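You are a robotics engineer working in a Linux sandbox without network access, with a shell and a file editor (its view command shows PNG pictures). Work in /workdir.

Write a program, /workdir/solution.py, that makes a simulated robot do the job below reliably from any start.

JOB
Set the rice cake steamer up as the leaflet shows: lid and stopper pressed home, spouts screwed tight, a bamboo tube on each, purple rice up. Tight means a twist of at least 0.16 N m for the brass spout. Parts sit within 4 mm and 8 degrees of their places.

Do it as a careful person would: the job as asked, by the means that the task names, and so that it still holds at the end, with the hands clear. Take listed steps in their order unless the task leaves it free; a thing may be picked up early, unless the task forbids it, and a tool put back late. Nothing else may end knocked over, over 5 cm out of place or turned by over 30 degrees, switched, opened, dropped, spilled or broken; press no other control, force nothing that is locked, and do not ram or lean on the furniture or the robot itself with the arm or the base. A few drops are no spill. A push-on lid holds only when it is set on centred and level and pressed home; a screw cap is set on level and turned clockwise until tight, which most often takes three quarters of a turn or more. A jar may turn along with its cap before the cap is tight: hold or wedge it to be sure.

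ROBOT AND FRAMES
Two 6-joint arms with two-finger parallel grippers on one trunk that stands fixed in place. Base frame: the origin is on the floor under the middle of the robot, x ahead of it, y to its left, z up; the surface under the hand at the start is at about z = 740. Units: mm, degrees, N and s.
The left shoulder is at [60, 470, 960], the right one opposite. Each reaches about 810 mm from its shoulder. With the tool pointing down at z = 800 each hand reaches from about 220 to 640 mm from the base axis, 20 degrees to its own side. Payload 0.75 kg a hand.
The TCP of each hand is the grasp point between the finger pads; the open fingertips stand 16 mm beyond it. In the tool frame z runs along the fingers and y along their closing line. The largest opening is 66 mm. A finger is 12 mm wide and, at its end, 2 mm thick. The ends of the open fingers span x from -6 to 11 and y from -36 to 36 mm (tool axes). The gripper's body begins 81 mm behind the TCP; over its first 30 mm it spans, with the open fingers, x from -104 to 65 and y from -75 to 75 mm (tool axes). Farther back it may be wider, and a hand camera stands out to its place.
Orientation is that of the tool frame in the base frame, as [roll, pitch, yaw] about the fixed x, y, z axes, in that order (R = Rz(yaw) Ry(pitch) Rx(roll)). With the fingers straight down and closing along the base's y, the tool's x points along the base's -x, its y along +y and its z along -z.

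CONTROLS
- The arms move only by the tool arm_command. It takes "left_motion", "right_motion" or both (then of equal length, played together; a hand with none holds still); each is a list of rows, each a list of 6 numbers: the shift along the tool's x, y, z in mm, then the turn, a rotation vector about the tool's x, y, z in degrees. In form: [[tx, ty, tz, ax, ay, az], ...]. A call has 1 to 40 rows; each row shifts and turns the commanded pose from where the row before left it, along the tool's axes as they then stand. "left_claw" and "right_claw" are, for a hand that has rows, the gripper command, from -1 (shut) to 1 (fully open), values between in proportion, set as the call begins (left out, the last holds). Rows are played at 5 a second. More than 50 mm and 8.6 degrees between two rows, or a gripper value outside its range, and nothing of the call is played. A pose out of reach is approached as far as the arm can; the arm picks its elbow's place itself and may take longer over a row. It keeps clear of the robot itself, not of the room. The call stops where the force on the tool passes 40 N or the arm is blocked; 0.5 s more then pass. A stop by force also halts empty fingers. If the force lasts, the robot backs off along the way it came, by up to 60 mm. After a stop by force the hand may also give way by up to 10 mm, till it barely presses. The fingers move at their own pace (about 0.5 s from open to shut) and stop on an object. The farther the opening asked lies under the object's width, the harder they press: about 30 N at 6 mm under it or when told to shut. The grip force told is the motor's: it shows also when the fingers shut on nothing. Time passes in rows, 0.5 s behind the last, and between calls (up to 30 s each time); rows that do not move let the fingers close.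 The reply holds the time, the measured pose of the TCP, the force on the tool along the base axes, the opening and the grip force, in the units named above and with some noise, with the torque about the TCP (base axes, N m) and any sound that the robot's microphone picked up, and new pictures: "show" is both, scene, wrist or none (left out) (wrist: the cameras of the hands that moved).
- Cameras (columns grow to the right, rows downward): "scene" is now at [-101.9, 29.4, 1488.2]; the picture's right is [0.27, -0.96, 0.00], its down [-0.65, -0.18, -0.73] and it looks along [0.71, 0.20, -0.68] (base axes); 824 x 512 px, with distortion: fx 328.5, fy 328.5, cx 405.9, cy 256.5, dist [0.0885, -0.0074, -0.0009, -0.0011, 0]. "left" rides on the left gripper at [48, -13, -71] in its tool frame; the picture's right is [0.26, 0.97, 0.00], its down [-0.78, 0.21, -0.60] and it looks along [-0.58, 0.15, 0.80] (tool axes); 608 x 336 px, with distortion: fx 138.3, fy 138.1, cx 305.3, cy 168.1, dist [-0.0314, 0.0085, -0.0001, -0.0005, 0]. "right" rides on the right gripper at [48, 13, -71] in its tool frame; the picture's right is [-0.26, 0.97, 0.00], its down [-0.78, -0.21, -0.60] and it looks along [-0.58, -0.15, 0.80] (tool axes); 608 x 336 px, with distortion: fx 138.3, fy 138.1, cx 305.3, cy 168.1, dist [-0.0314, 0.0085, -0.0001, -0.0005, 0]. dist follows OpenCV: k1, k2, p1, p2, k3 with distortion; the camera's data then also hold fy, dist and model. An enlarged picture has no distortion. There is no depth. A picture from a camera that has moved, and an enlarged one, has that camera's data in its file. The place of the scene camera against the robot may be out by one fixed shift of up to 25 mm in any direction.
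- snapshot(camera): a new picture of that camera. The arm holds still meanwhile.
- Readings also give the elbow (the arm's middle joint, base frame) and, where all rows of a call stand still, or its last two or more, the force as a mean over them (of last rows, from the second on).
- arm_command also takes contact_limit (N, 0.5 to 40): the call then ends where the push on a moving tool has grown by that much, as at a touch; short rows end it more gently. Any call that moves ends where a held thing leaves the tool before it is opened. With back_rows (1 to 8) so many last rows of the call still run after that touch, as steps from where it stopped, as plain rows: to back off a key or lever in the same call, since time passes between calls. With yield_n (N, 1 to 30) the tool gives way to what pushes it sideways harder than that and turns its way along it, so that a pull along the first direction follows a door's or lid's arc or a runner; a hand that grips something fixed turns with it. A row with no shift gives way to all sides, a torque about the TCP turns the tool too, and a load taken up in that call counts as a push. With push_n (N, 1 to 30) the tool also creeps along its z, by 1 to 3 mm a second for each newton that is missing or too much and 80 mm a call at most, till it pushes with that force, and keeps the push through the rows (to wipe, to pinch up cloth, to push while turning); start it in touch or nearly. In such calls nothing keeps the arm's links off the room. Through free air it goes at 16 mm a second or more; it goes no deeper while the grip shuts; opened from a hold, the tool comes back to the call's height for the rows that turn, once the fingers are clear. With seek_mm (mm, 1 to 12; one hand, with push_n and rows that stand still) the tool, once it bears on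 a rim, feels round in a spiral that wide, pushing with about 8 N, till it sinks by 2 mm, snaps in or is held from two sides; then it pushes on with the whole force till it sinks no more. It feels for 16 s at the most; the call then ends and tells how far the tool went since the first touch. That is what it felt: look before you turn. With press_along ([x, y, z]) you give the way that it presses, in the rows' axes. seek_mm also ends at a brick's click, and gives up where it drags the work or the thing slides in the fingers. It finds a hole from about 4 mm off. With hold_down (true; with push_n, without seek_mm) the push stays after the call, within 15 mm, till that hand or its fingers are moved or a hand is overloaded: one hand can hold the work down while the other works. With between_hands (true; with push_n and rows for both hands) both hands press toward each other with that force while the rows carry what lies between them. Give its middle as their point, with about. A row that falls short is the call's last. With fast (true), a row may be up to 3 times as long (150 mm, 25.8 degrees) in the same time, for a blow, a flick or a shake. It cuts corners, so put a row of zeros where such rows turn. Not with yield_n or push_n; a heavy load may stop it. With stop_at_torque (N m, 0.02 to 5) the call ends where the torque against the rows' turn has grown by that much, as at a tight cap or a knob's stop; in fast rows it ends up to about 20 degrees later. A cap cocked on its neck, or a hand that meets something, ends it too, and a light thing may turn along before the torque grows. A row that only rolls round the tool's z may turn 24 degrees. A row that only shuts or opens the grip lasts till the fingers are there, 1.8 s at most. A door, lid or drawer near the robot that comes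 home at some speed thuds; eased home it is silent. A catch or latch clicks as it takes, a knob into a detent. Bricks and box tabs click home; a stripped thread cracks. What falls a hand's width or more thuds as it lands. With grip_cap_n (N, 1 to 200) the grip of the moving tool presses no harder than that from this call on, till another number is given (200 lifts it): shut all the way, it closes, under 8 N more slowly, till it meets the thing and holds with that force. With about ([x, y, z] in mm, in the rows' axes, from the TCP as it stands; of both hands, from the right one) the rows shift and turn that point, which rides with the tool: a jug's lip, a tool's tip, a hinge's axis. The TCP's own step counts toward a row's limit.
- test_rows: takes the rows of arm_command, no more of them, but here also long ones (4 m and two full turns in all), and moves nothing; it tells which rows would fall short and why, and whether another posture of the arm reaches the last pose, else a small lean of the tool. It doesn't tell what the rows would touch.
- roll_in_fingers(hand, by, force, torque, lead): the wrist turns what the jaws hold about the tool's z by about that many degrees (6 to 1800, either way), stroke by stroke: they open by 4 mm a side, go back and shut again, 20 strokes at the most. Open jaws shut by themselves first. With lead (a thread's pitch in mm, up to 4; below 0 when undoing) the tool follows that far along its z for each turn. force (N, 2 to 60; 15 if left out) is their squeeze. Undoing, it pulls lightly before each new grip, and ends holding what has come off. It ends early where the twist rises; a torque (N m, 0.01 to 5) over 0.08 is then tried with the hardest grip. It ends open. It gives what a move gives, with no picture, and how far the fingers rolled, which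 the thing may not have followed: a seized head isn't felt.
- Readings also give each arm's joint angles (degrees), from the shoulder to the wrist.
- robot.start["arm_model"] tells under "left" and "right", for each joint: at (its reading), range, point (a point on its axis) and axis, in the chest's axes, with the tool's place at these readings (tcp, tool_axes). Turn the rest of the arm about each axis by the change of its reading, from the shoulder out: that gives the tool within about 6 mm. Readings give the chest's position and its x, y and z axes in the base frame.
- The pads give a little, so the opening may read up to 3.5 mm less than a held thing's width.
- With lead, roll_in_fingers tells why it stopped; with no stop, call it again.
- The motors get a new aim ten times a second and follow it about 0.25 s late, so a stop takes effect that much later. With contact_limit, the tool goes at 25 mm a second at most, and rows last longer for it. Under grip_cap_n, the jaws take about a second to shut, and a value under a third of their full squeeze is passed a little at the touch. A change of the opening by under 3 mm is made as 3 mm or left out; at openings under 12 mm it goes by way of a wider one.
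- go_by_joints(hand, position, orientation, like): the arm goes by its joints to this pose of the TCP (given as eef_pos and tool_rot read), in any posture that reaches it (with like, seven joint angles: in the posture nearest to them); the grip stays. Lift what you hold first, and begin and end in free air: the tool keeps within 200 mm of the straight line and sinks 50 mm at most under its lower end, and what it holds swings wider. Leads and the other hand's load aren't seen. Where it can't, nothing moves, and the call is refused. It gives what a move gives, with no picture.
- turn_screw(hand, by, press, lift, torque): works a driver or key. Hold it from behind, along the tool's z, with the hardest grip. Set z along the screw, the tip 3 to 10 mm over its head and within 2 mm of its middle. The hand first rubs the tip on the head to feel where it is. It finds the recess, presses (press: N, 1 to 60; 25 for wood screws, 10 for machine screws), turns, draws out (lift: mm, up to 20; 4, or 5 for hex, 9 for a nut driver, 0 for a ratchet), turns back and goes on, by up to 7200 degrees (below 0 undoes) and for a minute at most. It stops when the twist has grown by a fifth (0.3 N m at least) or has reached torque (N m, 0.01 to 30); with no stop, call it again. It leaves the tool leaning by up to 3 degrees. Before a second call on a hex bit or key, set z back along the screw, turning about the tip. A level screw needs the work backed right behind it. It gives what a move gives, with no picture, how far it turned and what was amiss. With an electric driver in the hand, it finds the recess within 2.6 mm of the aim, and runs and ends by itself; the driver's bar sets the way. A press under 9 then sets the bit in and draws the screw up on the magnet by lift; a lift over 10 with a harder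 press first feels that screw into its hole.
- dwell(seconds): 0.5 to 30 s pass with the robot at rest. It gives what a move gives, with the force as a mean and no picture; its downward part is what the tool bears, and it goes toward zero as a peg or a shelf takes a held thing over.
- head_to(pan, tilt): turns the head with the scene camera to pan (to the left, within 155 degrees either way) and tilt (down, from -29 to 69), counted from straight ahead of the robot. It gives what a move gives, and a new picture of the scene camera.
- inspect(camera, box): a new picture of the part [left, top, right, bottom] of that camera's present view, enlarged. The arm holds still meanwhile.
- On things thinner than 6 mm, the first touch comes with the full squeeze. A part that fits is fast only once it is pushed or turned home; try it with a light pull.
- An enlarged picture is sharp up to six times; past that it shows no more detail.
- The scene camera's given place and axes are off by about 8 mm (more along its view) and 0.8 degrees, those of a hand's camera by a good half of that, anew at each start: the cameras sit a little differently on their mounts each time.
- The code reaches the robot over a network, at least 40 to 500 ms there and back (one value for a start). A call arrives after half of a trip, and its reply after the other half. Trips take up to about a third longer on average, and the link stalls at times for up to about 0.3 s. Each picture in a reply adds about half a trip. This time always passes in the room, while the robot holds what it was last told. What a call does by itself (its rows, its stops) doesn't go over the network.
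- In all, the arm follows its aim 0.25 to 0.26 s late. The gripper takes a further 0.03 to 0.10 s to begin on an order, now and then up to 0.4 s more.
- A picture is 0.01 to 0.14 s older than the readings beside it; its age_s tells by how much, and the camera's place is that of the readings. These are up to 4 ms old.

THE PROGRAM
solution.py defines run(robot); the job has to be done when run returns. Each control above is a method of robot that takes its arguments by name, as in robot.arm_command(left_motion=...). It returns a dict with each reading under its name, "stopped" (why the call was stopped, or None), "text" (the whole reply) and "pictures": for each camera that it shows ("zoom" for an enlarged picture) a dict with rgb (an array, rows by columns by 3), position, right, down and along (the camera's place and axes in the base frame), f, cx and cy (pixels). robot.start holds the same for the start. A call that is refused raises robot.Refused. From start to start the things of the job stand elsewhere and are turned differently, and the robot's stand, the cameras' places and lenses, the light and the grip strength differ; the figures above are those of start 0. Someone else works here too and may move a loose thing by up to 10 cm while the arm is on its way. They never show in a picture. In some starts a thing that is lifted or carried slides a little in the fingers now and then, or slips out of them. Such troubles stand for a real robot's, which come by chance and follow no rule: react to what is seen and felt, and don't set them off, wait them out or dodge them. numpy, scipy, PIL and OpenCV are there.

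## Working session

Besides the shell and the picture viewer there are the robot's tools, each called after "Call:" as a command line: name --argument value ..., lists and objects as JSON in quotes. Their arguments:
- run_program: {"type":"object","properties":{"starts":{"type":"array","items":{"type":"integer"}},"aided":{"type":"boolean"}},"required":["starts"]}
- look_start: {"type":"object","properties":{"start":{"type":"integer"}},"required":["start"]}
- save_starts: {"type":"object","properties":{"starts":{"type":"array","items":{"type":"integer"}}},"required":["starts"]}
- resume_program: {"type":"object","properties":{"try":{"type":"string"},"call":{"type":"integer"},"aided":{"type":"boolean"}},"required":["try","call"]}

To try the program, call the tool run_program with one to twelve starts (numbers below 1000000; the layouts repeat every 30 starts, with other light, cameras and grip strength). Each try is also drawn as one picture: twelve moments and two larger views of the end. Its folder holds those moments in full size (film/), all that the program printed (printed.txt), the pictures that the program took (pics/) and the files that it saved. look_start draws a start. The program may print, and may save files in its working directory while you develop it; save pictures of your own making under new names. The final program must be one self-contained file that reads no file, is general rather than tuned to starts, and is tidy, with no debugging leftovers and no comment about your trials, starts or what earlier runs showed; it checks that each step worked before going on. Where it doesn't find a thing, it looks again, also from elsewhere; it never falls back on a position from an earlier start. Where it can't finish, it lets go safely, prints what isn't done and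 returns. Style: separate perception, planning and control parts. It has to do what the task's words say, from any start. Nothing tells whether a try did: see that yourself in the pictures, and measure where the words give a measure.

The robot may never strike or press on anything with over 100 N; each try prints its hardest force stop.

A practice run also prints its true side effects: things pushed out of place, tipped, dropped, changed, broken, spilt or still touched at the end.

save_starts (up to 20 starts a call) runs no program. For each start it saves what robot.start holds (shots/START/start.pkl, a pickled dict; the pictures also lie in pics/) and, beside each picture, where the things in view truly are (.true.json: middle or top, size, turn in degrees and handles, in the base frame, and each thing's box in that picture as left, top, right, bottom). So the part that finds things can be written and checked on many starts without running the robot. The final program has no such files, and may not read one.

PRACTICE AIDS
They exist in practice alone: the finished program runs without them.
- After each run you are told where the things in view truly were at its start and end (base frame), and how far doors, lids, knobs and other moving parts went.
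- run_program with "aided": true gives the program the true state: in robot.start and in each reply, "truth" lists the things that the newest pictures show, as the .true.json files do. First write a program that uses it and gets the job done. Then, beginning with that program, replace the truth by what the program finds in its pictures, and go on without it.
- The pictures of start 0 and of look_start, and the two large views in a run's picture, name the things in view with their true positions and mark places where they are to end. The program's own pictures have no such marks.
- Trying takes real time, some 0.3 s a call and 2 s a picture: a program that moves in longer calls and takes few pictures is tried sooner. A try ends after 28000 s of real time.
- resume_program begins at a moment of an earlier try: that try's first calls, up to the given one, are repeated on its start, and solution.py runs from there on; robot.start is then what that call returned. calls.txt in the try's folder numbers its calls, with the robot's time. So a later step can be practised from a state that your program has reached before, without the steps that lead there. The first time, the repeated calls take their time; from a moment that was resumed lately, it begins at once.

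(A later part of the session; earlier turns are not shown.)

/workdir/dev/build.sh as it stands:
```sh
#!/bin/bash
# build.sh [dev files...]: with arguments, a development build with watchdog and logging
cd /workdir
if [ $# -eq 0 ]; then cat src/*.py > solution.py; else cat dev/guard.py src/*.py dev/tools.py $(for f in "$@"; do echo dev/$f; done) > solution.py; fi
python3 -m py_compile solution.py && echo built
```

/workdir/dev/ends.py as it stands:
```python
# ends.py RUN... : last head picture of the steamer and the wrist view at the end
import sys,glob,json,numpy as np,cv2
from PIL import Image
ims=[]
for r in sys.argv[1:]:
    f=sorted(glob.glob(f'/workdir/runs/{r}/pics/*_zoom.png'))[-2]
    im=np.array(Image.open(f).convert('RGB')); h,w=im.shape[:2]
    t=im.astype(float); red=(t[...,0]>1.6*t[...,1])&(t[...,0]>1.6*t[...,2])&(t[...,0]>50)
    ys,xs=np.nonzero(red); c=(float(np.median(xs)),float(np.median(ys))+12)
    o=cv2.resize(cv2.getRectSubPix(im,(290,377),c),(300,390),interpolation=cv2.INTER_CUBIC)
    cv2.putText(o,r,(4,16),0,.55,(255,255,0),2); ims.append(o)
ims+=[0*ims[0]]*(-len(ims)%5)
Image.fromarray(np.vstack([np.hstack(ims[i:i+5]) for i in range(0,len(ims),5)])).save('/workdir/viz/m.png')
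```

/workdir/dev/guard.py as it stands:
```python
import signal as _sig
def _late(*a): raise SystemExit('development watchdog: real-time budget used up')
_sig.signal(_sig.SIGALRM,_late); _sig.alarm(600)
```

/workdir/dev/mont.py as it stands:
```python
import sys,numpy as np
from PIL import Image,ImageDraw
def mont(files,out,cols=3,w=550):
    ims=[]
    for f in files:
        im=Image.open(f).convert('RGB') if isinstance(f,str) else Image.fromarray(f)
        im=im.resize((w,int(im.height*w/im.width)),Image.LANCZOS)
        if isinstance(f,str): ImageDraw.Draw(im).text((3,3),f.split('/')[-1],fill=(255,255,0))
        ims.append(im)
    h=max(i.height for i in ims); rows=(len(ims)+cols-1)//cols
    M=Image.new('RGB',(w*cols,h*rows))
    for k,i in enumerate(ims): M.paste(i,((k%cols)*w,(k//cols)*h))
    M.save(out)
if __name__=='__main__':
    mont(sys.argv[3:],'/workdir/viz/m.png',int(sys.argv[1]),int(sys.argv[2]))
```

```bash
cd /workdir; dev/build.sh; for d in runs/042_start*; do echo == $d; grep -E "vs (lid|boiler)|BROUGHT|ALIGNED|PRINT" $d/debug.txt | sed -n '/BROUGHT/,$p' | cut -c1-130 | head -6; done
```

```text
built
== runs/042_start3030
[47 110s] BROUGHT [-1.   0.2 30.4] lean 0.4 q [-42.  46.  52.   2.  67.  -6.]
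[48 110s]    vs lid true [516.0, 73.0, 886.0] y-46 t0 err [9.  0.1 1.1] lean 0.3 y-46
[49 110s]    vs boiler true [518.0, 73.0, 792.0] y-46 t0 err [ 7.8 -0.   1.1] lean 0.4 y-46
[53 115s] ALIGNED [-0.3  0.1 12.9] lean 0.6
[61 126s]    vs lid true [518.0, 73.0, 858.0] y-46 t0 err [9.4 0.3 0.7] lean 0.3 y-46
[63 129s]    vs lid true [518.0, 73.0, 858.0] y-46 t0 err [9.4 0.4 0.8] lean 0.3 y-46
== runs/042_start3036
[44 108s] BROUGHT [ 0.1 -0.9 30.8] lean 0.2 q [-50.  51.  40.   1.  89.  13.]
[45 108s]    vs lid true [421.0, 33.0, 887.0] y138 t0 err [5.1 6.6 0.8] lean 0.1 y16
[46 108s]    vs boiler true [422.0, 35.0, 792.0] y18 t0 err [3.6 5.1 1.5] lean 0.4 y18
[54 119s] ALIGNED [-0.3  0.  12.8] lean 0.6
[64 134s]    vs lid true [421.0, 34.0, 858.0] y138 t0 err [4.7 5.9 1.2] lean 0.0 y18
[68 142s]    vs lid true [421.0, 34.0, 858.0] y138 t0 err [4.6 5.9 1.4] lean 0.1 y18
== runs/042_start3040
[44 102s] BROUGHT [ 0.4  1.  30. ] lean 0.6 q [-43.  59.  26.  -1.  80.   5.]
[45 102s]    vs lid true [516.0, 34.0, 885.0] y172 t1 err [1.2 1.5 1.8] lean 1.0 y-65
[46 102s]    vs boiler true [515.0, 33.0, 792.0] y172 t0 err [1.2 1.9 1.3] lean 0.3 y-8
[58 118s] ALIGNED [-0.3 -0.5  9.4] lean 0.6
[69 133s]    vs lid true [515.0, 33.0, 858.0] y170 t0 err [1.9 1.9 1. ] lean 0.9 y-70
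[72 138s]    vs lid true [515.0, 33.0, 858.0] y170 t0 err [1.7 2.1 0.9] lean 0.9 y-70
== runs/042_start3044
[40 96s] BROUGHT [-0.5  2.7 25.7] lean 0.7 q [-46.  50.  48.  -4.  53.   8.]
[41 96s]    vs lid true [517.0, -15.0, 881.0] y-162 t1 err [-0.9  2.2  1.4] lean 0.5 y-42
[42 96s]    vs boiler true [516.0, -17.0, 792.0] y18 t0 err [0.5 2.2 1.3] lean 0.2 y18
[50 106s] ALIGNED [ 0.9 -0.1 14.9] lean 0.2
[59 119s]    vs lid true [516.0, -16.0, 858.0] y-162 t0 err [0.9 3.1 1.1] lean 0.4 y-42
[61 123s]    vs lid true [516.0, -16.0, 858.0] y-162 t0 err [1.  3.1 1.2] lean 0.5 y-42
== runs/042_start3051
[40 83s] BROUGHT [-1.2  1.2 32.2] lean 0.6 q [-49.  41.  59.   0.  80.  44.]
[41 83s]    vs lid true [420.0, 68.0, 887.0] y167 t0 err [-5.5  4.   2.2] lean 0.2 y-73
[42 83s]    vs boiler true [420.0, 67.0, 792.0] y167 t0 err [-4.9  3.7  1.6] lean 0.6 y-13
[50 90s] ALIGNED [ 1.1 -1.1 14.7] lean 0.3
[60 104s]    vs lid true [420.0, 67.0, 858.0] y166 t0 err [-3.5  5.2  0.6] lean 0.3 y-74
[63 109s]    vs lid true [420.0, 67.0, 858.0] y166 t0 err [-3.4  5.2  0.6] lean 0.3 y-74
== runs/042_start3058
[40 84s] BROUGHT [-0.5  0.1 29.9] lean 0.6 q [-50.  56.  32.   0.  77.  -2.]
[41 84s]    vs lid true [455.0, -19.0, 886.0] y-99 t1 err [7.4 4.9 0.9] lean 0.7 y142
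[42 84s]    vs boiler true [456.0, -18.0, 792.0] y-159 t0 err [6.4 3.5 1.5] lean 0.4 y21
[51 95s] ALIGNED [-0.1  0.  12.4] lean 0.7
[60 106s]    vs lid true [456.0, -19.0, 858.0] y-99 t0 err [7.4 4.  1.1] lean 0.3 y142
[64 112s]    vs lid true [456.0, -19.0, 858.0] y-99 t0 err [7.  4.3 1.5] lean 0.3 y142
```

```bash
cd /workdir; dev/build.sh; diff solution.py keep/solution_033.py; awk 'length>120' solution.py; cp solution.py keep/solution_043.py
```

```text
built
1928c1928
<         """Sees how the thing sits in the fingers now; it may have slid, or turned about its axis."""
---
>         """Sees how the thing sits in the fingers now; it may have slid."""
1937d1936
<                 thing.doubt([0, 0, 0, 0, 0, 3], thing.pose)
```

Call:
run_program --starts '[6015,6017,6018,6020,6021,6022,6023,6025,6027,6028]'

```text
start 6015: the program ran to its end; ended at 1629 s after 749 calls; force stops 0; side effects: none; picture: runs/043_start6015/film.png
truly, at the start (base frame, mm): steamer boiler middle [414.0, -22.0, 792.0], turned -86.0 degrees; bamboo tube middle [498.0, -221.0, 819.0], turned 101.0 degrees; bamboo tube middle [510.0, -318.0, 819.0], turned -167.0 degrees; bamboo tube middle [449.0, -280.0, 819.0], turned -43.0 degrees; steamer lid middle [399.0, 275.0, 764.0], turned -100.0 degrees; cork stopper middle [522.0, 264.0, 758.0], turned 96.0 degrees; brass spout middle [376.0, -245.0, 764.0], turned 101.0 degrees; brass spout middle [368.0, -417.0, 757.0], turned -26.0 degrees; brass spout middle [346.0, -326.0, 757.0], turned -90.0 degrees; green tray middle [453.0, -301.0, 751.0], turned -79.0 degrees; blue tray middle [433.0, 269.0, 747.0], turned -100.0 degrees
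truly, at the end (base frame, mm): steamer boiler middle [349.0, 49.0, 793.0], turned -88.0 degrees; bamboo tube middle [322.0, 1.0, 936.0], turned 133.0 degrees; bamboo tube middle [320.0, 96.0, 936.0], turned 125.0 degrees; bamboo tube middle [404.0, 51.0, 936.0], turned 19.0 degrees; steamer lid middle [349.0, 49.0, 857.0], turned 152.0 degrees; cork stopper middle [349.0, 49.0, 880.0], turned 82.0 degrees; brass spout middle [404.0, 51.0, 869.0], turned -129.0 degrees; brass spout middle [323.0, 1.0, 869.0], turned -155.0 degrees; brass spout middle [320.0, 96.0, 869.0], turned -166.0 degrees; green tray middle [453.0, -301.0, 751.0], turned -79.0 degrees; blue tray middle [433.0, 269.0, 747.0], turned -100.0 degrees
Setback: the spout does not get tight
Setback: the stopper is not where it was
The steamer is set up.

start 6017: the program ran to its end; ended at 1174 s after 669 calls; force stops 0; side effects: none; picture: runs/043_start6017/film.png
truly, at the start (base frame, mm): steamer boiler middle [436.0, 77.0, 792.0], turned 160.0 degrees; bamboo tube middle [490.0, -134.0, 819.0], turned 83.0 degrees; bamboo tube middle [396.0, -179.0, 819.0], turned 116.0 degrees; bamboo tube middle [592.0, -203.0, 815.0], turned -88.0 degrees; steamer lid middle [403.0, 402.0, 764.0], turned -172.0 degrees; cork stopper middle [527.0, 333.0, 758.0], turned 84.0 degrees; brass spout middle [366.0, -118.0, 764.0], turned 83.0 degrees; brass spout middle [445.0, -301.0, 757.0], turned -174.0 degrees; brass spout middle [327.0, -245.0, 757.0], turned -26.0 degrees; green tray middle [422.0, -196.0, 751.0], turned -97.0 degrees
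truly, at the end (base frame, mm): steamer boiler middle [434.0, 81.0, 793.0], turned 160.0 degrees; bamboo tube middle [399.0, 124.0, 936.0], turned 142.0 degrees; bamboo tube middle [488.0, 90.0, 936.0], turned 65.0 degrees; bamboo tube middle [414.0, 30.0, 936.0], turned -59.0 degrees; steamer lid middle [434.0, 81.0, 857.0], turned 159.0 degrees; cork stopper middle [434.0, 81.0, 880.0], turned 54.0 degrees; brass spout middle [488.0, 90.0, 869.0], turned 147.0 degrees; brass spout middle [414.0, 30.0, 869.0], turned -139.0 degrees; brass spout middle [399.0, 124.0, 869.0], turned 173.0 degrees; blue tray middle [444.0, 382.0, 747.0], turned -96.0 degrees; green tray middle [419.0, -197.0, 751.0], turned -97.0 degrees
The steamer is set up.

start 6018: the program ran to its end; ended at 1573 s after 786 calls; force stops 0; side effects: none; picture: runs/043_start6018/film.png
truly, at the start (base frame, mm): steamer boiler middle [499.0, 20.0, 792.0], turned -158.0 degrees; bamboo tube middle [550.0, -185.0, 819.0], turned 90.0 degrees; bamboo tube middle [489.0, -294.0, 819.0], turned 154.0 degrees; bamboo tube middle [555.0, -355.0, 819.0], turned -159.0 degrees; steamer lid middle [442.0, 277.0, 764.0], turned -3.0 degrees; cork stopper middle [571.0, 300.0, 758.0], turned 157.0 degrees; brass spout middle [425.0, -185.0, 764.0], turned 90.0 degrees; brass spout middle [647.0, -268.0, 753.0], turned 102.0 degrees; brass spout middle [493.0, -227.0, 757.0], turned 169.0 degrees; blue tray middle [490.0, 292.0, 747.0], turned -89.0 degrees; green tray middle [490.0, -255.0, 751.0], turned -90.0 degrees
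truly, at the end (base frame, mm): steamer boiler middle [414.0, 85.0, 793.0], turned -156.0 degrees; bamboo tube middle [382.0, 40.0, 936.0], turned 111.0 degrees; bamboo tube middle [391.0, 135.0, 936.0], turned -111.0 degrees; bamboo tube middle [468.0, 80.0, 936.0], turned -76.0 degrees; steamer lid middle [414.0, 85.0, 857.0], turned 25.0 degrees; cork stopper middle [414.0, 85.0, 880.0], turned 131.0 degrees; brass spout middle [469.0, 80.0, 869.0], turned 168.0 degrees; brass spout middle [382.0, 40.0, 869.0], turned -112.0 degrees; brass spout middle [391.0, 135.0, 869.0], turned -69.0 degrees; blue tray middle [490.0, 292.0, 747.0], turned -89.0 degrees; green tray middle [490.0, -255.0, 751.0], turned -90.0 degrees
Setback: the left arm was stopped: stopped in row 6 (left hand): the held thing left the tool; the commanded pose is now the measured one
The steamer is set up.

start 6020: the program ran to its end; ended at 1246 s after 697 calls; force stops 0; side effects: none; picture: runs/043_start6020/film.png
truly, at the start (base frame, mm): steamer boiler middle [424.0, -4.0, 792.0], turned 6.0 degrees; bamboo tube middle [442.0, -214.0, 819.0], turned 82.0 degrees; bamboo tube middle [465.0, -299.0, 819.0], turned -167.0 degrees; bamboo tube middle [319.0, -260.0, 819.0], turned -75.0 degrees; steamer lid middle [354.0, 308.0, 765.0], turned -172.0 degrees; cork stopper middle [398.0, 435.0, 758.0], turned 132.0 degrees; brass spout middle [318.0, -197.0, 764.0], turned 82.0 degrees; brass spout middle [382.0, -303.0, 757.0], turned -54.0 degrees; brass spout middle [571.0, -290.0, 753.0], turned -59.0 degrees; green tray middle [374.0, -275.0, 751.0], turned -98.0 degrees; leaflet middle [674.0, 142.0, 873.0], turned -87.0 degrees; blue tray middle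 [399.0, 346.0, 747.0], turned -95.0 degrees
truly, at the end (base frame, mm): steamer boiler middle [372.0, 71.0, 793.0], turned 4.0 degrees; bamboo tube middle [376.0, 16.0, 936.0], turned 85.0 degrees; bamboo tube middle [323.0, 95.0, 936.0], turned -175.0 degrees; bamboo tube middle [418.0, 101.0, 936.0], turned 13.0 degrees; steamer lid middle [372.0, 71.0, 857.0], turned 64.0 degrees; cork stopper middle [372.0, 71.0, 880.0], turned 67.0 degrees; brass spout middle [418.0, 101.0, 869.0], turned -66.0 degrees; brass spout middle [376.0, 16.0, 869.0], turned -151.0 degrees; brass spout middle [323.0, 95.0, 869.0], turned -122.0 degrees; blue tray middle [399.0, 346.0, 747.0], turned -95.0 degrees; green tray middle [374.0, -275.0, 751.0], turned -98.0 degrees
Setback: the right arm was stopped: stopped in row 6 (right hand): the held thing left the tool; the commanded pose is now the measured one
Setback: the left arm was stopped: stopped in row 9 (left hand): the held thing left the tool; the commanded pose is now the measured one
The steamer is set up.

start 6021: the program ran to its end; ended at 1092 s after 640 calls; force stops 0; side effects: none; picture: runs/043_start6021/film.png
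truly, at the start (base frame, mm): steamer boiler middle [420.0, 67.0, 792.0], turned 167.0 degrees; bamboo tube middle [413.0, -125.0, 819.0], turned 89.0 degrees; bamboo tube middle [277.0, -203.0, 819.0], turned -98.0 degrees; bamboo tube middle [501.0, -296.0, 815.0], turned 79.0 degrees; steamer lid middle [340.0, 409.0, 764.0], turned -105.0 degrees; cork stopper middle [469.0, 474.0, 758.0], turned 83.0 degrees; brass spout middle [288.0, -123.0, 764.0], turned 89.0 degrees; brass spout middle [380.0, -285.0, 757.0], turned 35.0 degrees; brass spout middle [552.0, -226.0, 753.0], turned 157.0 degrees; green tray middle [352.0, -194.0, 751.0], turned -91.0 degrees; blue tray middle [384.0, 416.0, 747.0], turned -82.0 degrees; leaflet middle [696.0, -4.0, 873.0], turned -90.0 degrees
truly, at the end (base frame, mm): steamer boiler middle [414.0, 74.0, 793.0], turned 165.0 degrees; bamboo tube middle [375.0, 112.0, 936.0], turned 54.0 degrees; bamboo tube middle [467.0, 88.0, 936.0], turned -162.0 degrees; bamboo tube middle [399.0, 20.0, 936.0], turned 135.0 degrees; steamer lid middle [414.0, 74.0, 857.0], turned 165.0 degrees; cork stopper middle [414.0, 74.0, 880.0], turned 38.0 degrees; brass spout middle [467.0, 88.0, 869.0], turned 177.0 degrees; brass spout middle [375.0, 113.0, 869.0], turned -168.0 degrees; brass spout middle [400.0, 21.0, 869.0], turned -162.0 degrees; blue tray middle [384.0, 416.0, 747.0], turned -82.0 degrees; green tray middle [350.0, -194.0, 751.0], turned -92.0 degrees
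The steamer is set up.

start 6022: the program ran to its end; ended at 1246 s after 726 calls; force stops 0; side effects: none; picture: runs/043_start6022/film.png
truly, at the start (base frame, mm): steamer boiler middle [464.0, 33.0, 792.0], turned -68.0 degrees; bamboo tube middle [538.0, -202.0, 819.0], turned 87.0 degrees; bamboo tube middle [644.0, -290.0, 815.0], turned 149.0 degrees; bamboo tube middle [485.0, -361.0, 819.0], turned -68.0 degrees; steamer lid middle [460.0, 342.0, 764.0], turned -76.0 degrees; cork stopper middle [594.0, 344.0, 758.0], turned 95.0 degrees; brass spout middle [413.0, -194.0, 764.0], turned 87.0 degrees; brass spout middle [556.0, -322.0, 757.0], turned 10.0 degrees; brass spout middle [365.0, -352.0, 757.0], turned -53.0 degrees; green tray middle [474.0, -268.0, 751.0], turned -93.0 degrees; blue tray middle [494.0, 351.0, 747.0], turned -76.0 degrees
truly, at the end (base frame, mm): steamer boiler middle [423.0, 94.0, 793.0], turned -68.0 degrees; bamboo tube middle [378.0, 126.0, 936.0], turned 151.0 degrees; bamboo tube middle [417.0, 39.0, 936.0], turned 173.0 degrees; bamboo tube middle [473.0, 116.0, 936.0], turned 46.0 degrees; steamer lid middle [423.0, 94.0, 857.0], turned -66.0 degrees; cork stopper middle [423.0, 94.0, 880.0], turned 57.0 degrees; brass spout middle [473.0, 116.0, 869.0], turned -101.0 degrees; brass spout middle [417.0, 39.0, 869.0], turned -84.0 degrees; brass spout middle [378.0, 126.0, 869.0], turned -164.0 degrees; blue tray middle [494.0, 351.0, 747.0], turned -76.0 degrees; green tray middle [474.0, -268.0, 751.0], turned -94.0 degrees
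Setback: the spout is not where it was
The steamer is set up.

start 6023: the program ran to its end; ended at 1216 s after 610 calls; force stops 0; side effects: none; picture: runs/043_start6023/film.png
truly, at the start (base frame, mm): steamer boiler middle [406.0, 102.0, 792.0], turned 17.0 degrees; bamboo tube middle [472.0, -159.0, 819.0], turned 92.0 degrees; bamboo tube middle [498.0, -315.0, 819.0], turned -19.0 degrees; bamboo tube middle [595.0, -259.0, 815.0], turned 142.0 degrees; steamer lid middle [373.0, 427.0, 765.0], turned 81.0 degrees; cork stopper middle [521.0, 426.0, 758.0], turned -129.0 degrees; brass spout middle [347.0, -163.0, 764.0], turned 92.0 degrees; brass spout middle [413.0, -202.0, 757.0], turned 120.0 degrees; brass spout middle [337.0, -253.0, 757.0], turned -20.0 degrees; green tray middle [415.0, -231.0, 751.0], turned -88.0 degrees; blue tray middle [429.0, 415.0, 747.0], turned -86.0 degrees; leaflet middle [739.0, 38.0, 873.0], turned -105.0 degrees
truly, at the end (base frame, mm): steamer boiler middle [403.0, 107.0, 793.0], turned 18.0 degrees; bamboo tube middle [457.0, 95.0, 936.0], turned 160.0 degrees; bamboo tube middle [387.0, 159.0, 936.0], turned -42.0 degrees; bamboo tube middle [366.0, 66.0, 936.0], turned -160.0 degrees; steamer lid middle [403.0, 107.0, 857.0], turned 17.0 degrees; cork stopper middle [403.0, 107.0, 880.0], turned -173.0 degrees; brass spout middle [387.0, 159.0, 869.0], turned 176.0 degrees; brass spout middle [366.0, 66.0, 869.0], turned -93.0 degrees; brass spout middle [457.0, 95.0, 869.0], turned -178.0 degrees; blue tray middle [429.0, 415.0, 747.0], turned -86.0 degrees; green tray middle [414.0, -231.0, 751.0], turned -88.0 degrees
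The steamer is set up.

start 6025: the program ran to its end; ended at 1284 s after 730 calls; force stops 0; side effects: none; picture: runs/043_start6025/film.png
truly, at the start (base frame, mm): steamer boiler middle [497.0, 74.0, 792.0], turned 153.0 degrees; bamboo tube middle [559.0, -129.0, 819.0], turned 92.0 degrees; bamboo tube middle [562.0, -199.0, 819.0], turned 92.0 degrees; bamboo tube middle [608.0, -265.0, 819.0], turned -69.0 degrees; steamer lid middle [495.0, 422.0, 764.0], turned 165.0 degrees; cork stopper middle [616.0, 330.0, 758.0], turned -176.0 degrees; brass spout middle [435.0, -133.0, 764.0], turned 92.0 degrees; brass spout middle [496.0, -246.0, 757.0], turned 109.0 degrees; brass spout middle [345.0, -288.0, 753.0], turned 153.0 degrees; green tray middle [502.0, -201.0, 751.0], turned -88.0 degrees
truly, at the end (base frame, mm): steamer boiler middle [419.0, 102.0, 793.0], turned 148.0 degrees; bamboo tube middle [393.0, 151.0, 936.0], turned 150.0 degrees; bamboo tube middle [474.0, 100.0, 936.0], turned 150.0 degrees; bamboo tube middle [389.0, 56.0, 936.0], turned -12.0 degrees; steamer lid middle [419.0, 102.0, 857.0], turned 148.0 degrees; cork stopper middle [419.0, 102.0, 880.0], turned -159.0 degrees; brass spout middle [474.0, 101.0, 869.0], turned 53.0 degrees; brass spout middle [389.0, 56.0, 869.0], turned -72.0 degrees; brass spout middle [393.0, 151.0, 869.0], turned 160.0 degrees; blue tray middle [510.0, 401.0, 747.0], turned -106.0 degrees
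The steamer is set up.

start 6027: the program ran to its end; ended at 1358 s after 649 calls; force stops 0; side effects: none; picture: runs/043_start6027/film.png
truly, at the start (base frame, mm): steamer boiler middle [353.0, -7.0, 792.0], turned -54.0 degrees; bamboo tube middle [450.0, -235.0, 819.0], turned 90.0 degrees; bamboo tube middle [275.0, -375.0, 819.0], turned -22.0 degrees; bamboo tube middle [487.0, -385.0, 819.0], turned 57.0 degrees; steamer lid middle [334.0, 337.0, 764.0], turned 16.0 degrees; cork stopper middle [471.0, 319.0, 758.0], turned 31.0 degrees; brass spout middle [325.0, -235.0, 764.0], turned 90.0 degrees; brass spout middle [578.0, -304.0, 753.0], turned 47.0 degrees; brass spout middle [347.0, -399.0, 757.0], turned 174.0 degrees; green tray middle [390.0, -305.0, 751.0], turned -90.0 degrees; blue tray middle [383.0, 312.0, 747.0], turned -88.0 degrees; leaflet middle [714.0, -41.0, 873.0], turned -77.0 degrees
truly, at the end (base frame, mm): steamer boiler middle [333.0, 37.0, 793.0], turned -52.0 degrees; bamboo tube middle [384.0, 17.0, 936.0], turned 162.0 degrees; bamboo tube middle [324.0, 91.0, 936.0], turned -112.0 degrees; bamboo tube middle [290.0, 2.0, 936.0], turned 124.0 degrees; steamer lid middle [333.0, 37.0, 857.0], turned 9.0 degrees; cork stopper middle [333.0, 37.0, 880.0], turned -5.0 degrees; brass spout middle [324.0, 91.0, 869.0], turned 163.0 degrees; brass spout middle [384.0, 17.0, 869.0], turned -91.0 degrees; brass spout middle [290.0, 2.0, 869.0], turned -104.0 degrees; blue tray middle [383.0, 312.0, 747.0], turned -88.0 degrees; green tray middle [389.0, -306.0, 751.0], turned -90.0 degrees
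The steamer is set up.

start 6028: the program ran to its end; ended at 1118 s after 590 calls; force stops 0; side effects: none; picture: runs/043_start6028/film.png
truly, at the start (base frame, mm): steamer boiler middle [456.0, -18.0, 792.0], turned -159.0 degrees; bamboo tube middle [481.0, -228.0, 819.0], turned 94.0 degrees; bamboo tube middle [606.0, -279.0, 815.0], turned -17.0 degrees; bamboo tube middle [411.0, -383.0, 819.0], turned 4.0 degrees; steamer lid middle [374.0, 267.0, 764.0], turned -158.0 degrees; cork stopper middle [515.0, 250.0, 758.0], turned 161.0 degrees; brass spout middle [356.0, -237.0, 764.0], turned 94.0 degrees; brass spout middle [607.0, -383.0, 753.0], turned -132.0 degrees; brass spout middle [403.0, -288.0, 757.0], turned 155.0 degrees; green tray middle [426.0, -302.0, 751.0], turned -86.0 degrees; blue tray middle [423.0, 263.0, 747.0], turned -99.0 degrees
truly, at the end (base frame, mm): steamer boiler middle [363.0, 67.0, 793.0], turned -156.0 degrees; bamboo tube middle [331.0, 22.0, 936.0], turned 139.0 degrees; bamboo tube middle [418.0, 61.0, 936.0], turned -3.0 degrees; bamboo tube middle [340.0, 117.0, 936.0], turned 100.0 degrees; steamer lid middle [363.0, 67.0, 857.0], turned -96.0 degrees; cork stopper middle [363.0, 67.0, 880.0], turned 135.0 degrees; brass spout middle [341.0, 117.0, 869.0], turned -149.0 degrees; brass spout middle [331.0, 22.0, 869.0], turned -119.0 degrees; brass spout middle [418.0, 61.0, 869.0], turned -73.0 degrees; green tray middle [425.0, -303.0, 751.0], turned -86.0 degrees; blue tray middle [423.0, 263.0, 747.0], turned -99.0 degrees
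The steamer is set up.
```

```bash
cd /workdir && cmp solution.py keep/solution_043.py && echo same && python3 dev/ends.py 043_start60{15,17,18,20,21,22,23,25,27,28} && ls -la viz/m.png && wc -l solution.py
```

```text
same
-rw-r--r-- 1 agent agent 1548843 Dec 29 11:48 viz/m.png
2338 solution.py
```

View /workdir/viz/m.png

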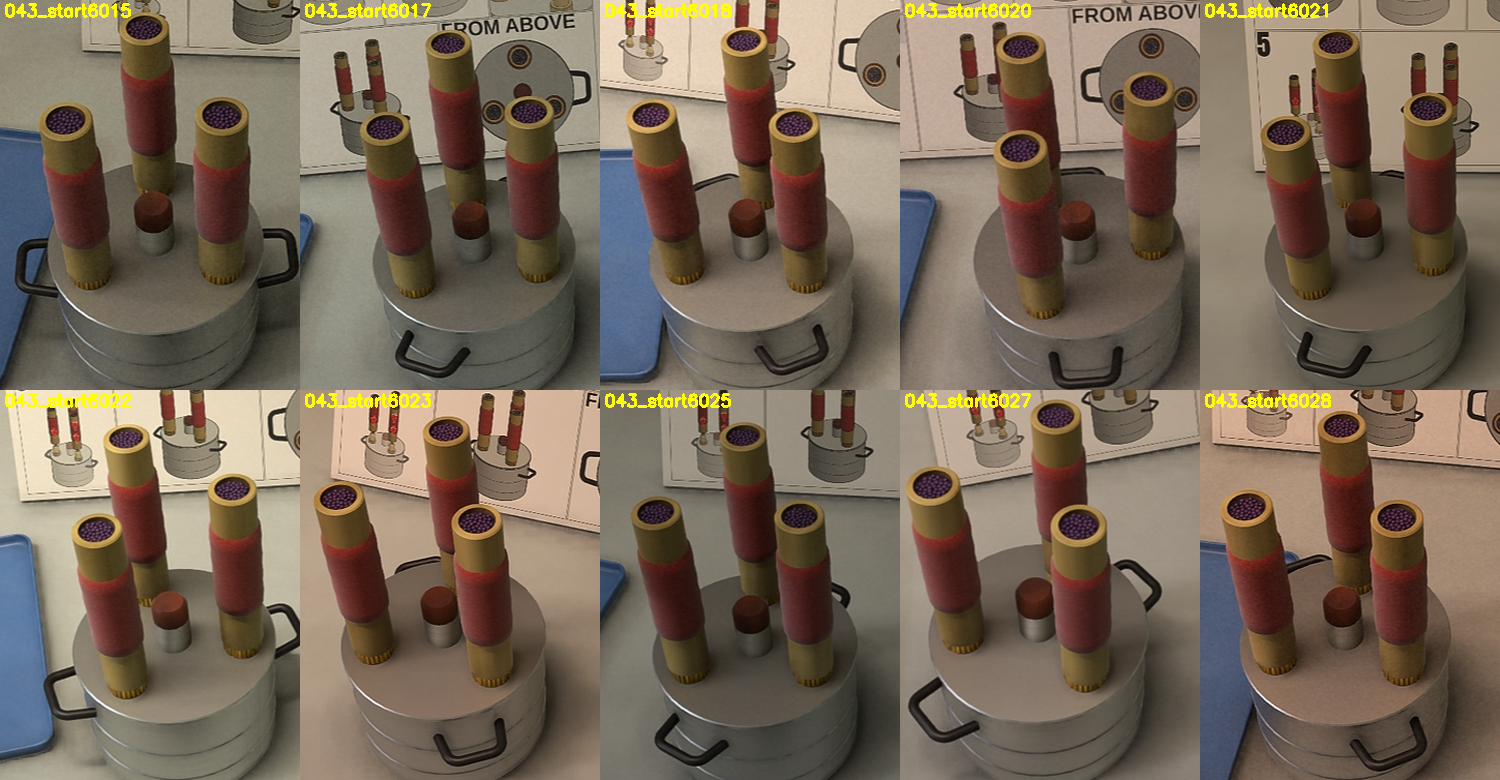

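```bash
cd /workdir && cat dev/setb.py; python3 dev/setb.py 043_start60{15,18,20,22}; ls; for s in 15 17 18 20 21 22 23 25 27 28; do echo "== $s"; cat */043_start60$s/printed.txt 2>/dev/null; done
```

```text
import glob,os,subprocess,sys
out=[]
for r in sys.argv[1:]:
    L=[l.split() for l in open(f'runs/{r}/calls.txt')]; n=[l[3] for l in L]
    f=sorted(p for p in glob.glob(f'runs/{r}/pics/*.png') if not os.path.basename(p).startswith('000'))
    for i in range(20,len(n)-4):
        if n[i:i+3]==['inspect']*3 and n[i-1]!='inspect':
            k=sum(x in('inspect','snapshot','head_to') for x in n[:i]); print(r,L[i][:3]); out+=[f[k-3],f[k-2],f[k-1],f[k+2]]
subprocess.run(['python3','dev/mont.py','4','380',*out])
043_start6015 ['375', '837.6', 's']
043_start6015 ['584', '1280.1', 's']
043_start6018 ['317', '646.9', 's']
043_start6020 ['117', '203.2', 's']
043_start6020 ['428', '801.8', 's']
043_start6022 ['97', '165.8', 's']
__pycache__
dev
keep
pics
runs
shots
solution.py
src
src_bak027
src_bak029
src_bak033
start0
viz
== 15
Setback: the spout does not get tight
Setback: the stopper is not where it was
The steamer is set up.
== 17
The steamer is set up.
== 18
Setback: the left arm was stopped: stopped in row 6 (left hand): the held thing left the tool; the commanded pose is now the measured one
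The steamer is set up.
== 20
Setback: the right arm was stopped: stopped in row 6 (right hand): the held thing left the tool; the commanded pose is now the measured one
Setback: the left arm was stopped: stopped in row 9 (left hand): the held thing left the tool; the commanded pose is now the measured one
The steamer is set up.
== 21
The steamer is set up.
== 22
Setback: the spout is not where it was
The steamer is set up.
== 23
The steamer is set up.
== 25
The steamer is set up.
== 27
The steamer is set up.
== 28
The steamer is set up.
```

View /workdir/viz/m.png

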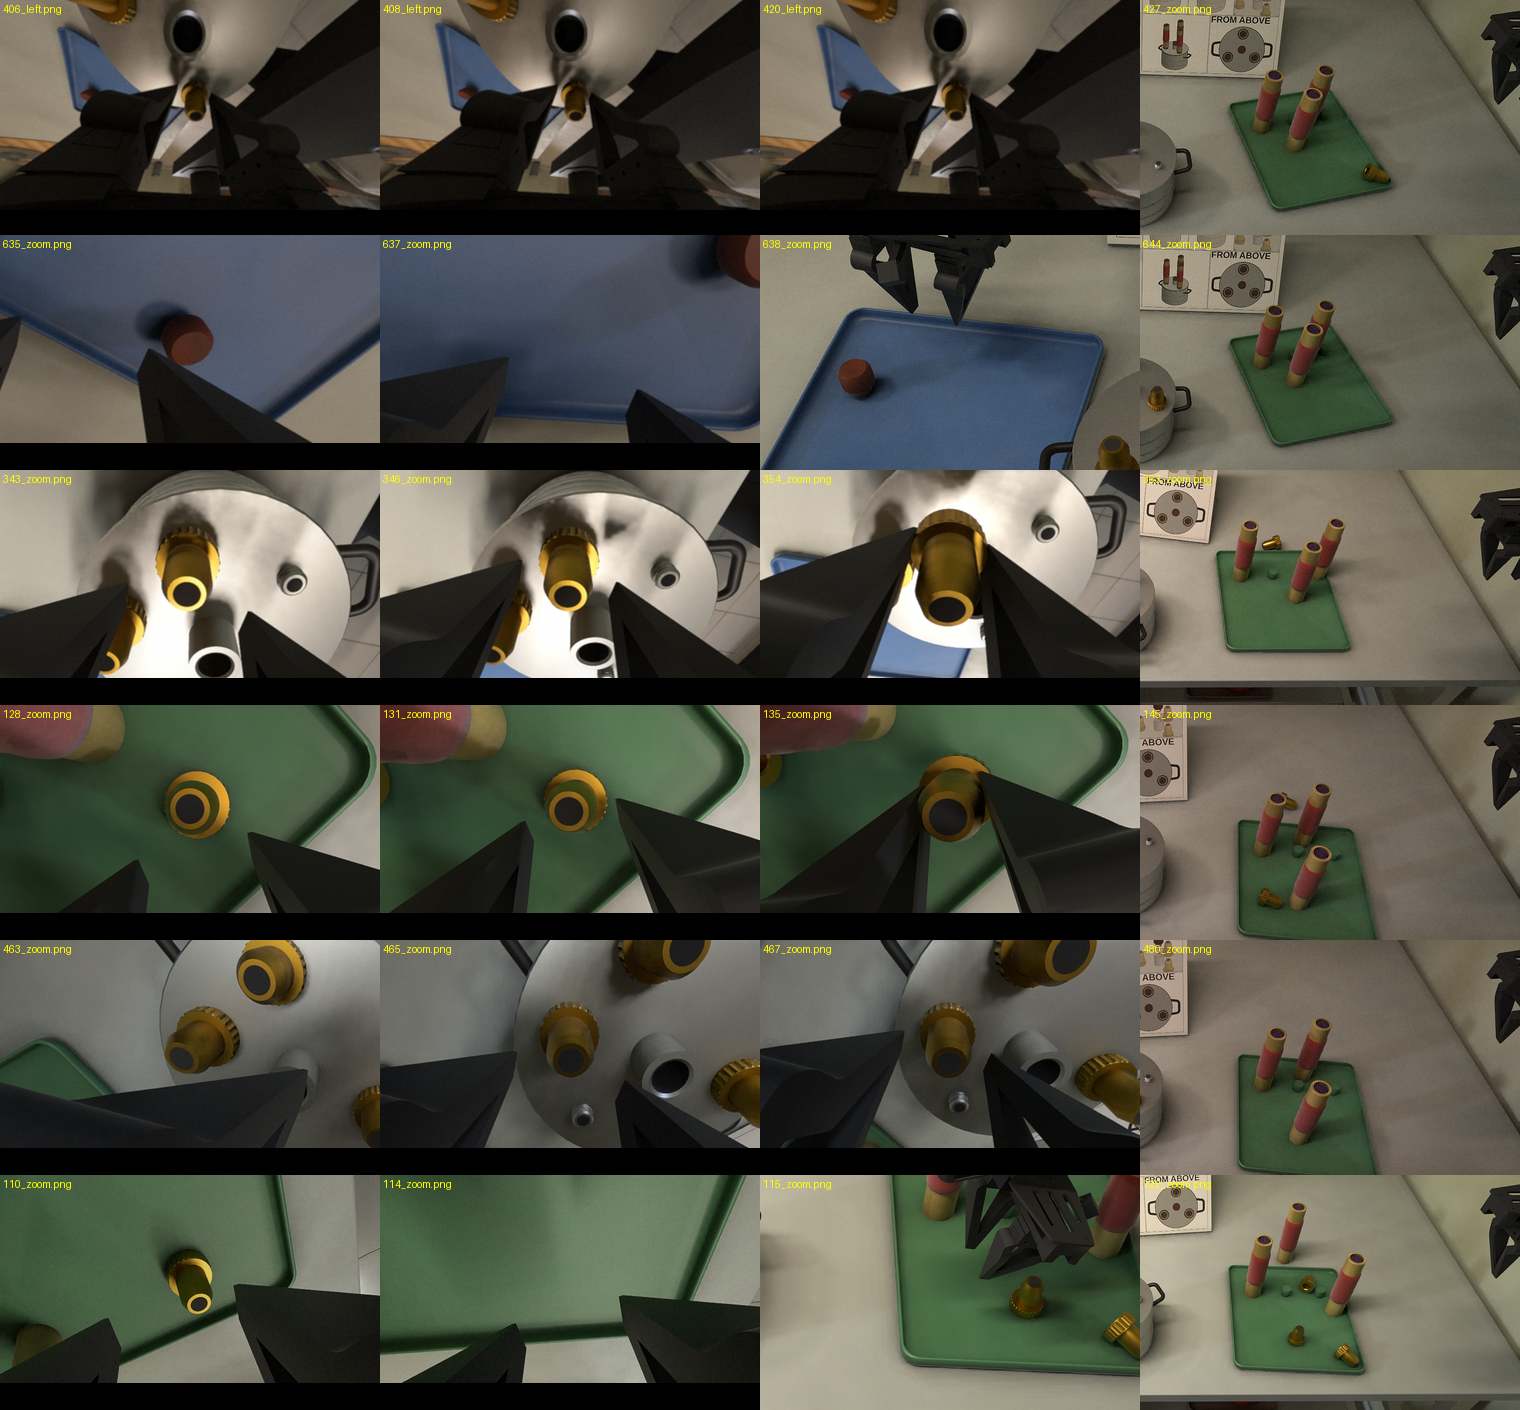

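```bash
cd /workdir && ls runs/043_start6015; sed -n 335,480p runs/043_start6015/calls.txt | cut -c1-200; grep -n "does not get tight" -B75 -A25 solution.py
```

```text
calls.txt
film
film.png
pics
printed.txt
solution.py
335 770.8 s arm_command
336 773.0 s arm_command
337 774.6 s arm_command
338 776.0 s arm_command
339 777.9 s arm_command
340 779.1 s go_by_joints
341 779.6 s snapshot
342 782.1 s arm_command
343 782.6 s snapshot
344 784.9 s arm_command
345 786.1 s arm_command
346 787.3 s arm_command
347 788.5 s arm_command
348 789.7 s arm_command
349 791.5 s arm_command
350 793.1 s arm_command
351 795.3 s arm_command
352 796.7 s arm_command
353 798.1 s arm_command
354 799.9 s arm_command
355 801.1 s go_by_joints
356 801.6 s snapshot
357 804.2 s arm_command
358 804.6 s snapshot
359 807.2 s arm_command
360 808.4 s arm_command
361 810.0 s arm_command
362 811.2 s arm_command
363 812.9 s arm_command
364 814.5 s arm_command
365 816.8 s arm_command
366 818.2 s arm_command
367 819.5 s arm_command
368 821.3 s arm_command
369 822.6 s go_by_joints
370 823.0 s snapshot
371 825.7 s arm_command
372 828.8 s arm_command
373 835.6 s arm_command
374 837.2 s arm_command
375 837.6 s inspect
376 838.3 s inspect
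377 839.0 s inspect
378 845.7 s arm_command
379 846.2 s inspect
380 850.1 s arm_command
381 850.8 s inspect
382 854.7 s arm_command
383 855.2 s inspect
384 858.6 s arm_command
385 864.3 s arm_command
386 864.8 s snapshot
387 866.7 s arm_command
388 867.9 s arm_command
389 869.5 s arm_command
390 870.7 s arm_command
391 871.9 s arm_command
392 873.1 s arm_command
393 874.3 s arm_command
394 876.1 s arm_command
395 877.7 s arm_command
396 879.9 s arm_command
397 881.2 s arm_command
398 882.6 s arm_command
399 884.5 s arm_command
400 885.6 s go_by_joints
401 887.2 s arm_command
402 887.7 s snapshot
403 890.1 s arm_command
404 891.8 s arm_command
405 893.9 s arm_command
406 896.0 s arm_command
407 897.5 s arm_command
408 899.3 s arm_command
409 900.5 s go_by_joints
410 901.0 s snapshot
411 905.2 s arm_command
412 912.0 s arm_command
413 917.3 s arm_command
414 917.8 s inspect
415 921.2 s arm_command
416 921.7 s inspect
417 925.2 s arm_command
418 925.7 s inspect
419 929.0 s arm_command
420 930.6 s arm_command
421 932.4 s arm_command
422 935.2 s arm_command
423 935.7 s inspect
424 941.5 s arm_command
425 942.0 s inspect
426 944.7 s arm_command
427 946.3 s arm_command
428 947.8 s arm_command
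429 949.4 s arm_command
430 950.8 s arm_command
431 952.5 s arm_command
432 955.5 s arm_command
433 956.1 s inspect
434 960.9 s arm_command
435 961.4 s inspect
436 965.3 s arm_command
437 965.8 s inspect
438 969.0 s arm_command
439 970.8 s arm_command
440 974.1 s arm_command
441 974.5 s inspect
442 979.4 s arm_command
443 979.9 s inspect
444 986.4 s arm_command
445 986.9 s inspect
446 987.9 s inspect
447 990.7 s arm_command
448 992.3 s arm_command
449 993.9 s arm_command
450 995.5 s arm_command
451 996.6 s arm_command
452 998.4 s arm_command
453 1001.5 s arm_command
454 1002.0 s inspect
455 1009.3 s arm_command
456 1014.5 s arm_command
457 1015.0 s inspect
458 1018.6 s arm_command
459 1019.0 s inspect
460 1022.8 s arm_command
461 1023.3 s inspect
462 1026.8 s arm_command
463 1028.6 s arm_command
464 1031.5 s arm_command
465 1032.0 s inspect
466 1035.1 s arm_command
467 1035.5 s inspect
468 1036.4 s inspect
469 1039.7 s arm_command
470 1040.2 s inspect
471 1041.3 s inspect
472 1043.3 s arm_command
473 1044.6 s arm_command
474 1045.8 s arm_command
475 1046.9 s arm_command
476 1048.5 s arm_command
477 1050.1 s arm_command
478 1051.7 s arm_command
479 1052.9 s arm_command
480 1054.7 s arm_command
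1998-                if radius:
1999-                    self.arm.press(3)
2000-                    self.arm.stir(self.in_hand()[:3, 3], radius)
2001-                    self.arm.relax()
2002-                if radius or place.offset(thing)[2] < place.entry - 3:
2003-                    self.arm.dip(self.in_hand()[:3, 3], thing.pose[:3, 3] + (height - place.offset(thing)[2]) * UP)
2004-                if place.offset(thing)[2] <= height + slack:
2005-                    return self.release(place, height)
2006-            self.arm.line(shift(z=place.entry + OVER - place.offset(thing)[2]) @ self.hand.pose, learn=False)
2007-        raise Setback(f"the {thing.kind.name} does not go in")
2008-
2009-    def press_home(self, thing):
2010-        """Presses on a thing with the fingertips, harder and harder, until it snaps; tells whether it is in reach."""
2011-        plan = self.planner.plan(self.hand, thing, None, PRESSES[thing.kind])
2012-        if not plan:
2013-            return False
2014-        self.reach(thing, plan.grip, plan.grasp)
2015-        spot = apply(thing.pose, on_axis(plan.grip.height))[0]
2016-        self.arm.trim(plan.grip.pivot, spot, 1.0)
2017-        self.arm.dip(plan.grip.pivot, spot - (STAND_OFF + 6) * UP)
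2018-        for force in (12, 18, 23, 28, 32, 36, 42):
2019-            if self.world.heard("snap") or self.arm.press(force):
2020-                break
2021-        self.arm.relax()
2022-        self.back_off()
2023-        return True
2024-
2025-    def drag(self, move):
2026-        """Slides the held boiler over the table, bearing a part of its weight."""
2027-        boiler, start = self.hand.held, self.hand.pose
2028-        try:
2029-            self.arm.line(shift(*move, 6) @ start, 40, learn=False)
2030-            self.arm.line(shift(*move, -1) @ start, 20, learn=False)
2031-        finally:
2032-            self.let_go()
2033-            boiler.put(shift(*boiler.middle[:2], TABLE) @ rz(bearing(boiler.pose[:3, 0])), [5, 5, 0.5, 0.3, 0.3, 6])
2034-
2035-    def let_go(self, base=None):
2036-        """In the belief, the held thing no longer rides with the hand."""
2037-        thing, self.hand.held = self.hand.held, None
2038-        thing.attach(base)
2039-        return thing
2040-
2041-    def release(self, place, height=0.0):
2042-        """Opens the fingers; the thing drops to some height over its place and rights itself."""
2043-        thing = self.let_go(place.base)
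2044-        drop = max(place.offset(thing)[2] - height, 0.0)
2045-        thing.T = shift(z=-drop) @ thing.T
2046-        thing.doubt(np.array([1.5, 1.5, 2, 3, 3, 3]) * (1 + drop / 8), shift(*thing.pose[:3, 3]))
2047-        self.arm.grip(self.grip.opening)
2048-        return thing
2049-
2050-    def back_off(self):
2051-        if self.hand.gap < self.grip.opening - 3:
2052-            self.arm.grip(self.grip.opening)
2053-        self.draw_back()
2054-
2055-    def screw(self, spout, socket):
2056-        """Turns a spout that sits between the open fingers clockwise, stroke by stroke, until it bears
2057-        on its seat. It counts as tight only if a slow stroke with a fresh grip then meets the full twist."""
2058-        bears, finals = False, list(self.FINAL_STROKES)
2059-        for _ in range(14):
2060-            if not bears:
2061-                bears = self.stroke(spout, socket, np.linspace(-self.STROKE, self.STROKE, 44), 0.09, 4)[0]
2062-                continue
2063-            if not finals:
2064-                break
2065-            bears, clear = self.stroke(spout, socket, np.arange(0, 36, 3) - self.STROKE, *finals.pop(0))
2066-            if bears and self.height_on_stud(spout, socket) > 3:
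2067-                self.stroke(spout, socket, np.linspace(self.STROKE, -self.STROKE, 44), 0.5, 0)
2068-                bears = False
2069-            elif bears and clear:
2070-                self.world.seat(spout, socket)
2071-                self.back_off()
2072-                return
2073:        raise Setback("the spout does not get tight")
2074-
2075-    def height_on_stud(self, spout, socket):
2076-        self.sight(spout, 45)
2077-        offset = socket.offset(spout)
2078-        if norm(offset[:2]) > 4 or offset[2] > 9:
2079-            raise Setback("the spout is not on its stud")
2080-        return offset[2]
2081-
2082-    def grip_nut(self, spout):
2083-        """Shuts the fingers on the nut of a spout that stands between them; lower, if they meet its nozzle."""
2084-        for lower in (0.0, 3.0):
2085-            nut = apply(spout.pose, on_axis(NUT_GRIP.height + 0.4 - lower))[0]
2086-            for _ in range(4):
2087-                self.arm.trim(NUT_GRIP.pivot, nut, 0.7)
2088-                if abs(self.arm.point(NUT_GRIP.pivot) - nut)[2] < 1.4:
2089-                    break
2090-                self.arm.dip(NUT_GRIP.pivot, nut)
2091-            if self.arm.grip(0) > NUT_GRIP.width - 5:
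2092-                break
2093-            self.arm.grip(NUT_GRIP.opening)
2094-        self.squeeze(spout)
2095-
2096-    def stroke(self, spout, socket, angles, torque, push):
2097-        """Grips a spout by its nut and rolls the last joint through some angles while pressing down. Tells whether
2098-        the twist reached a torque, and whether the fingertips were clear of the lid, where they would add to it."""
```

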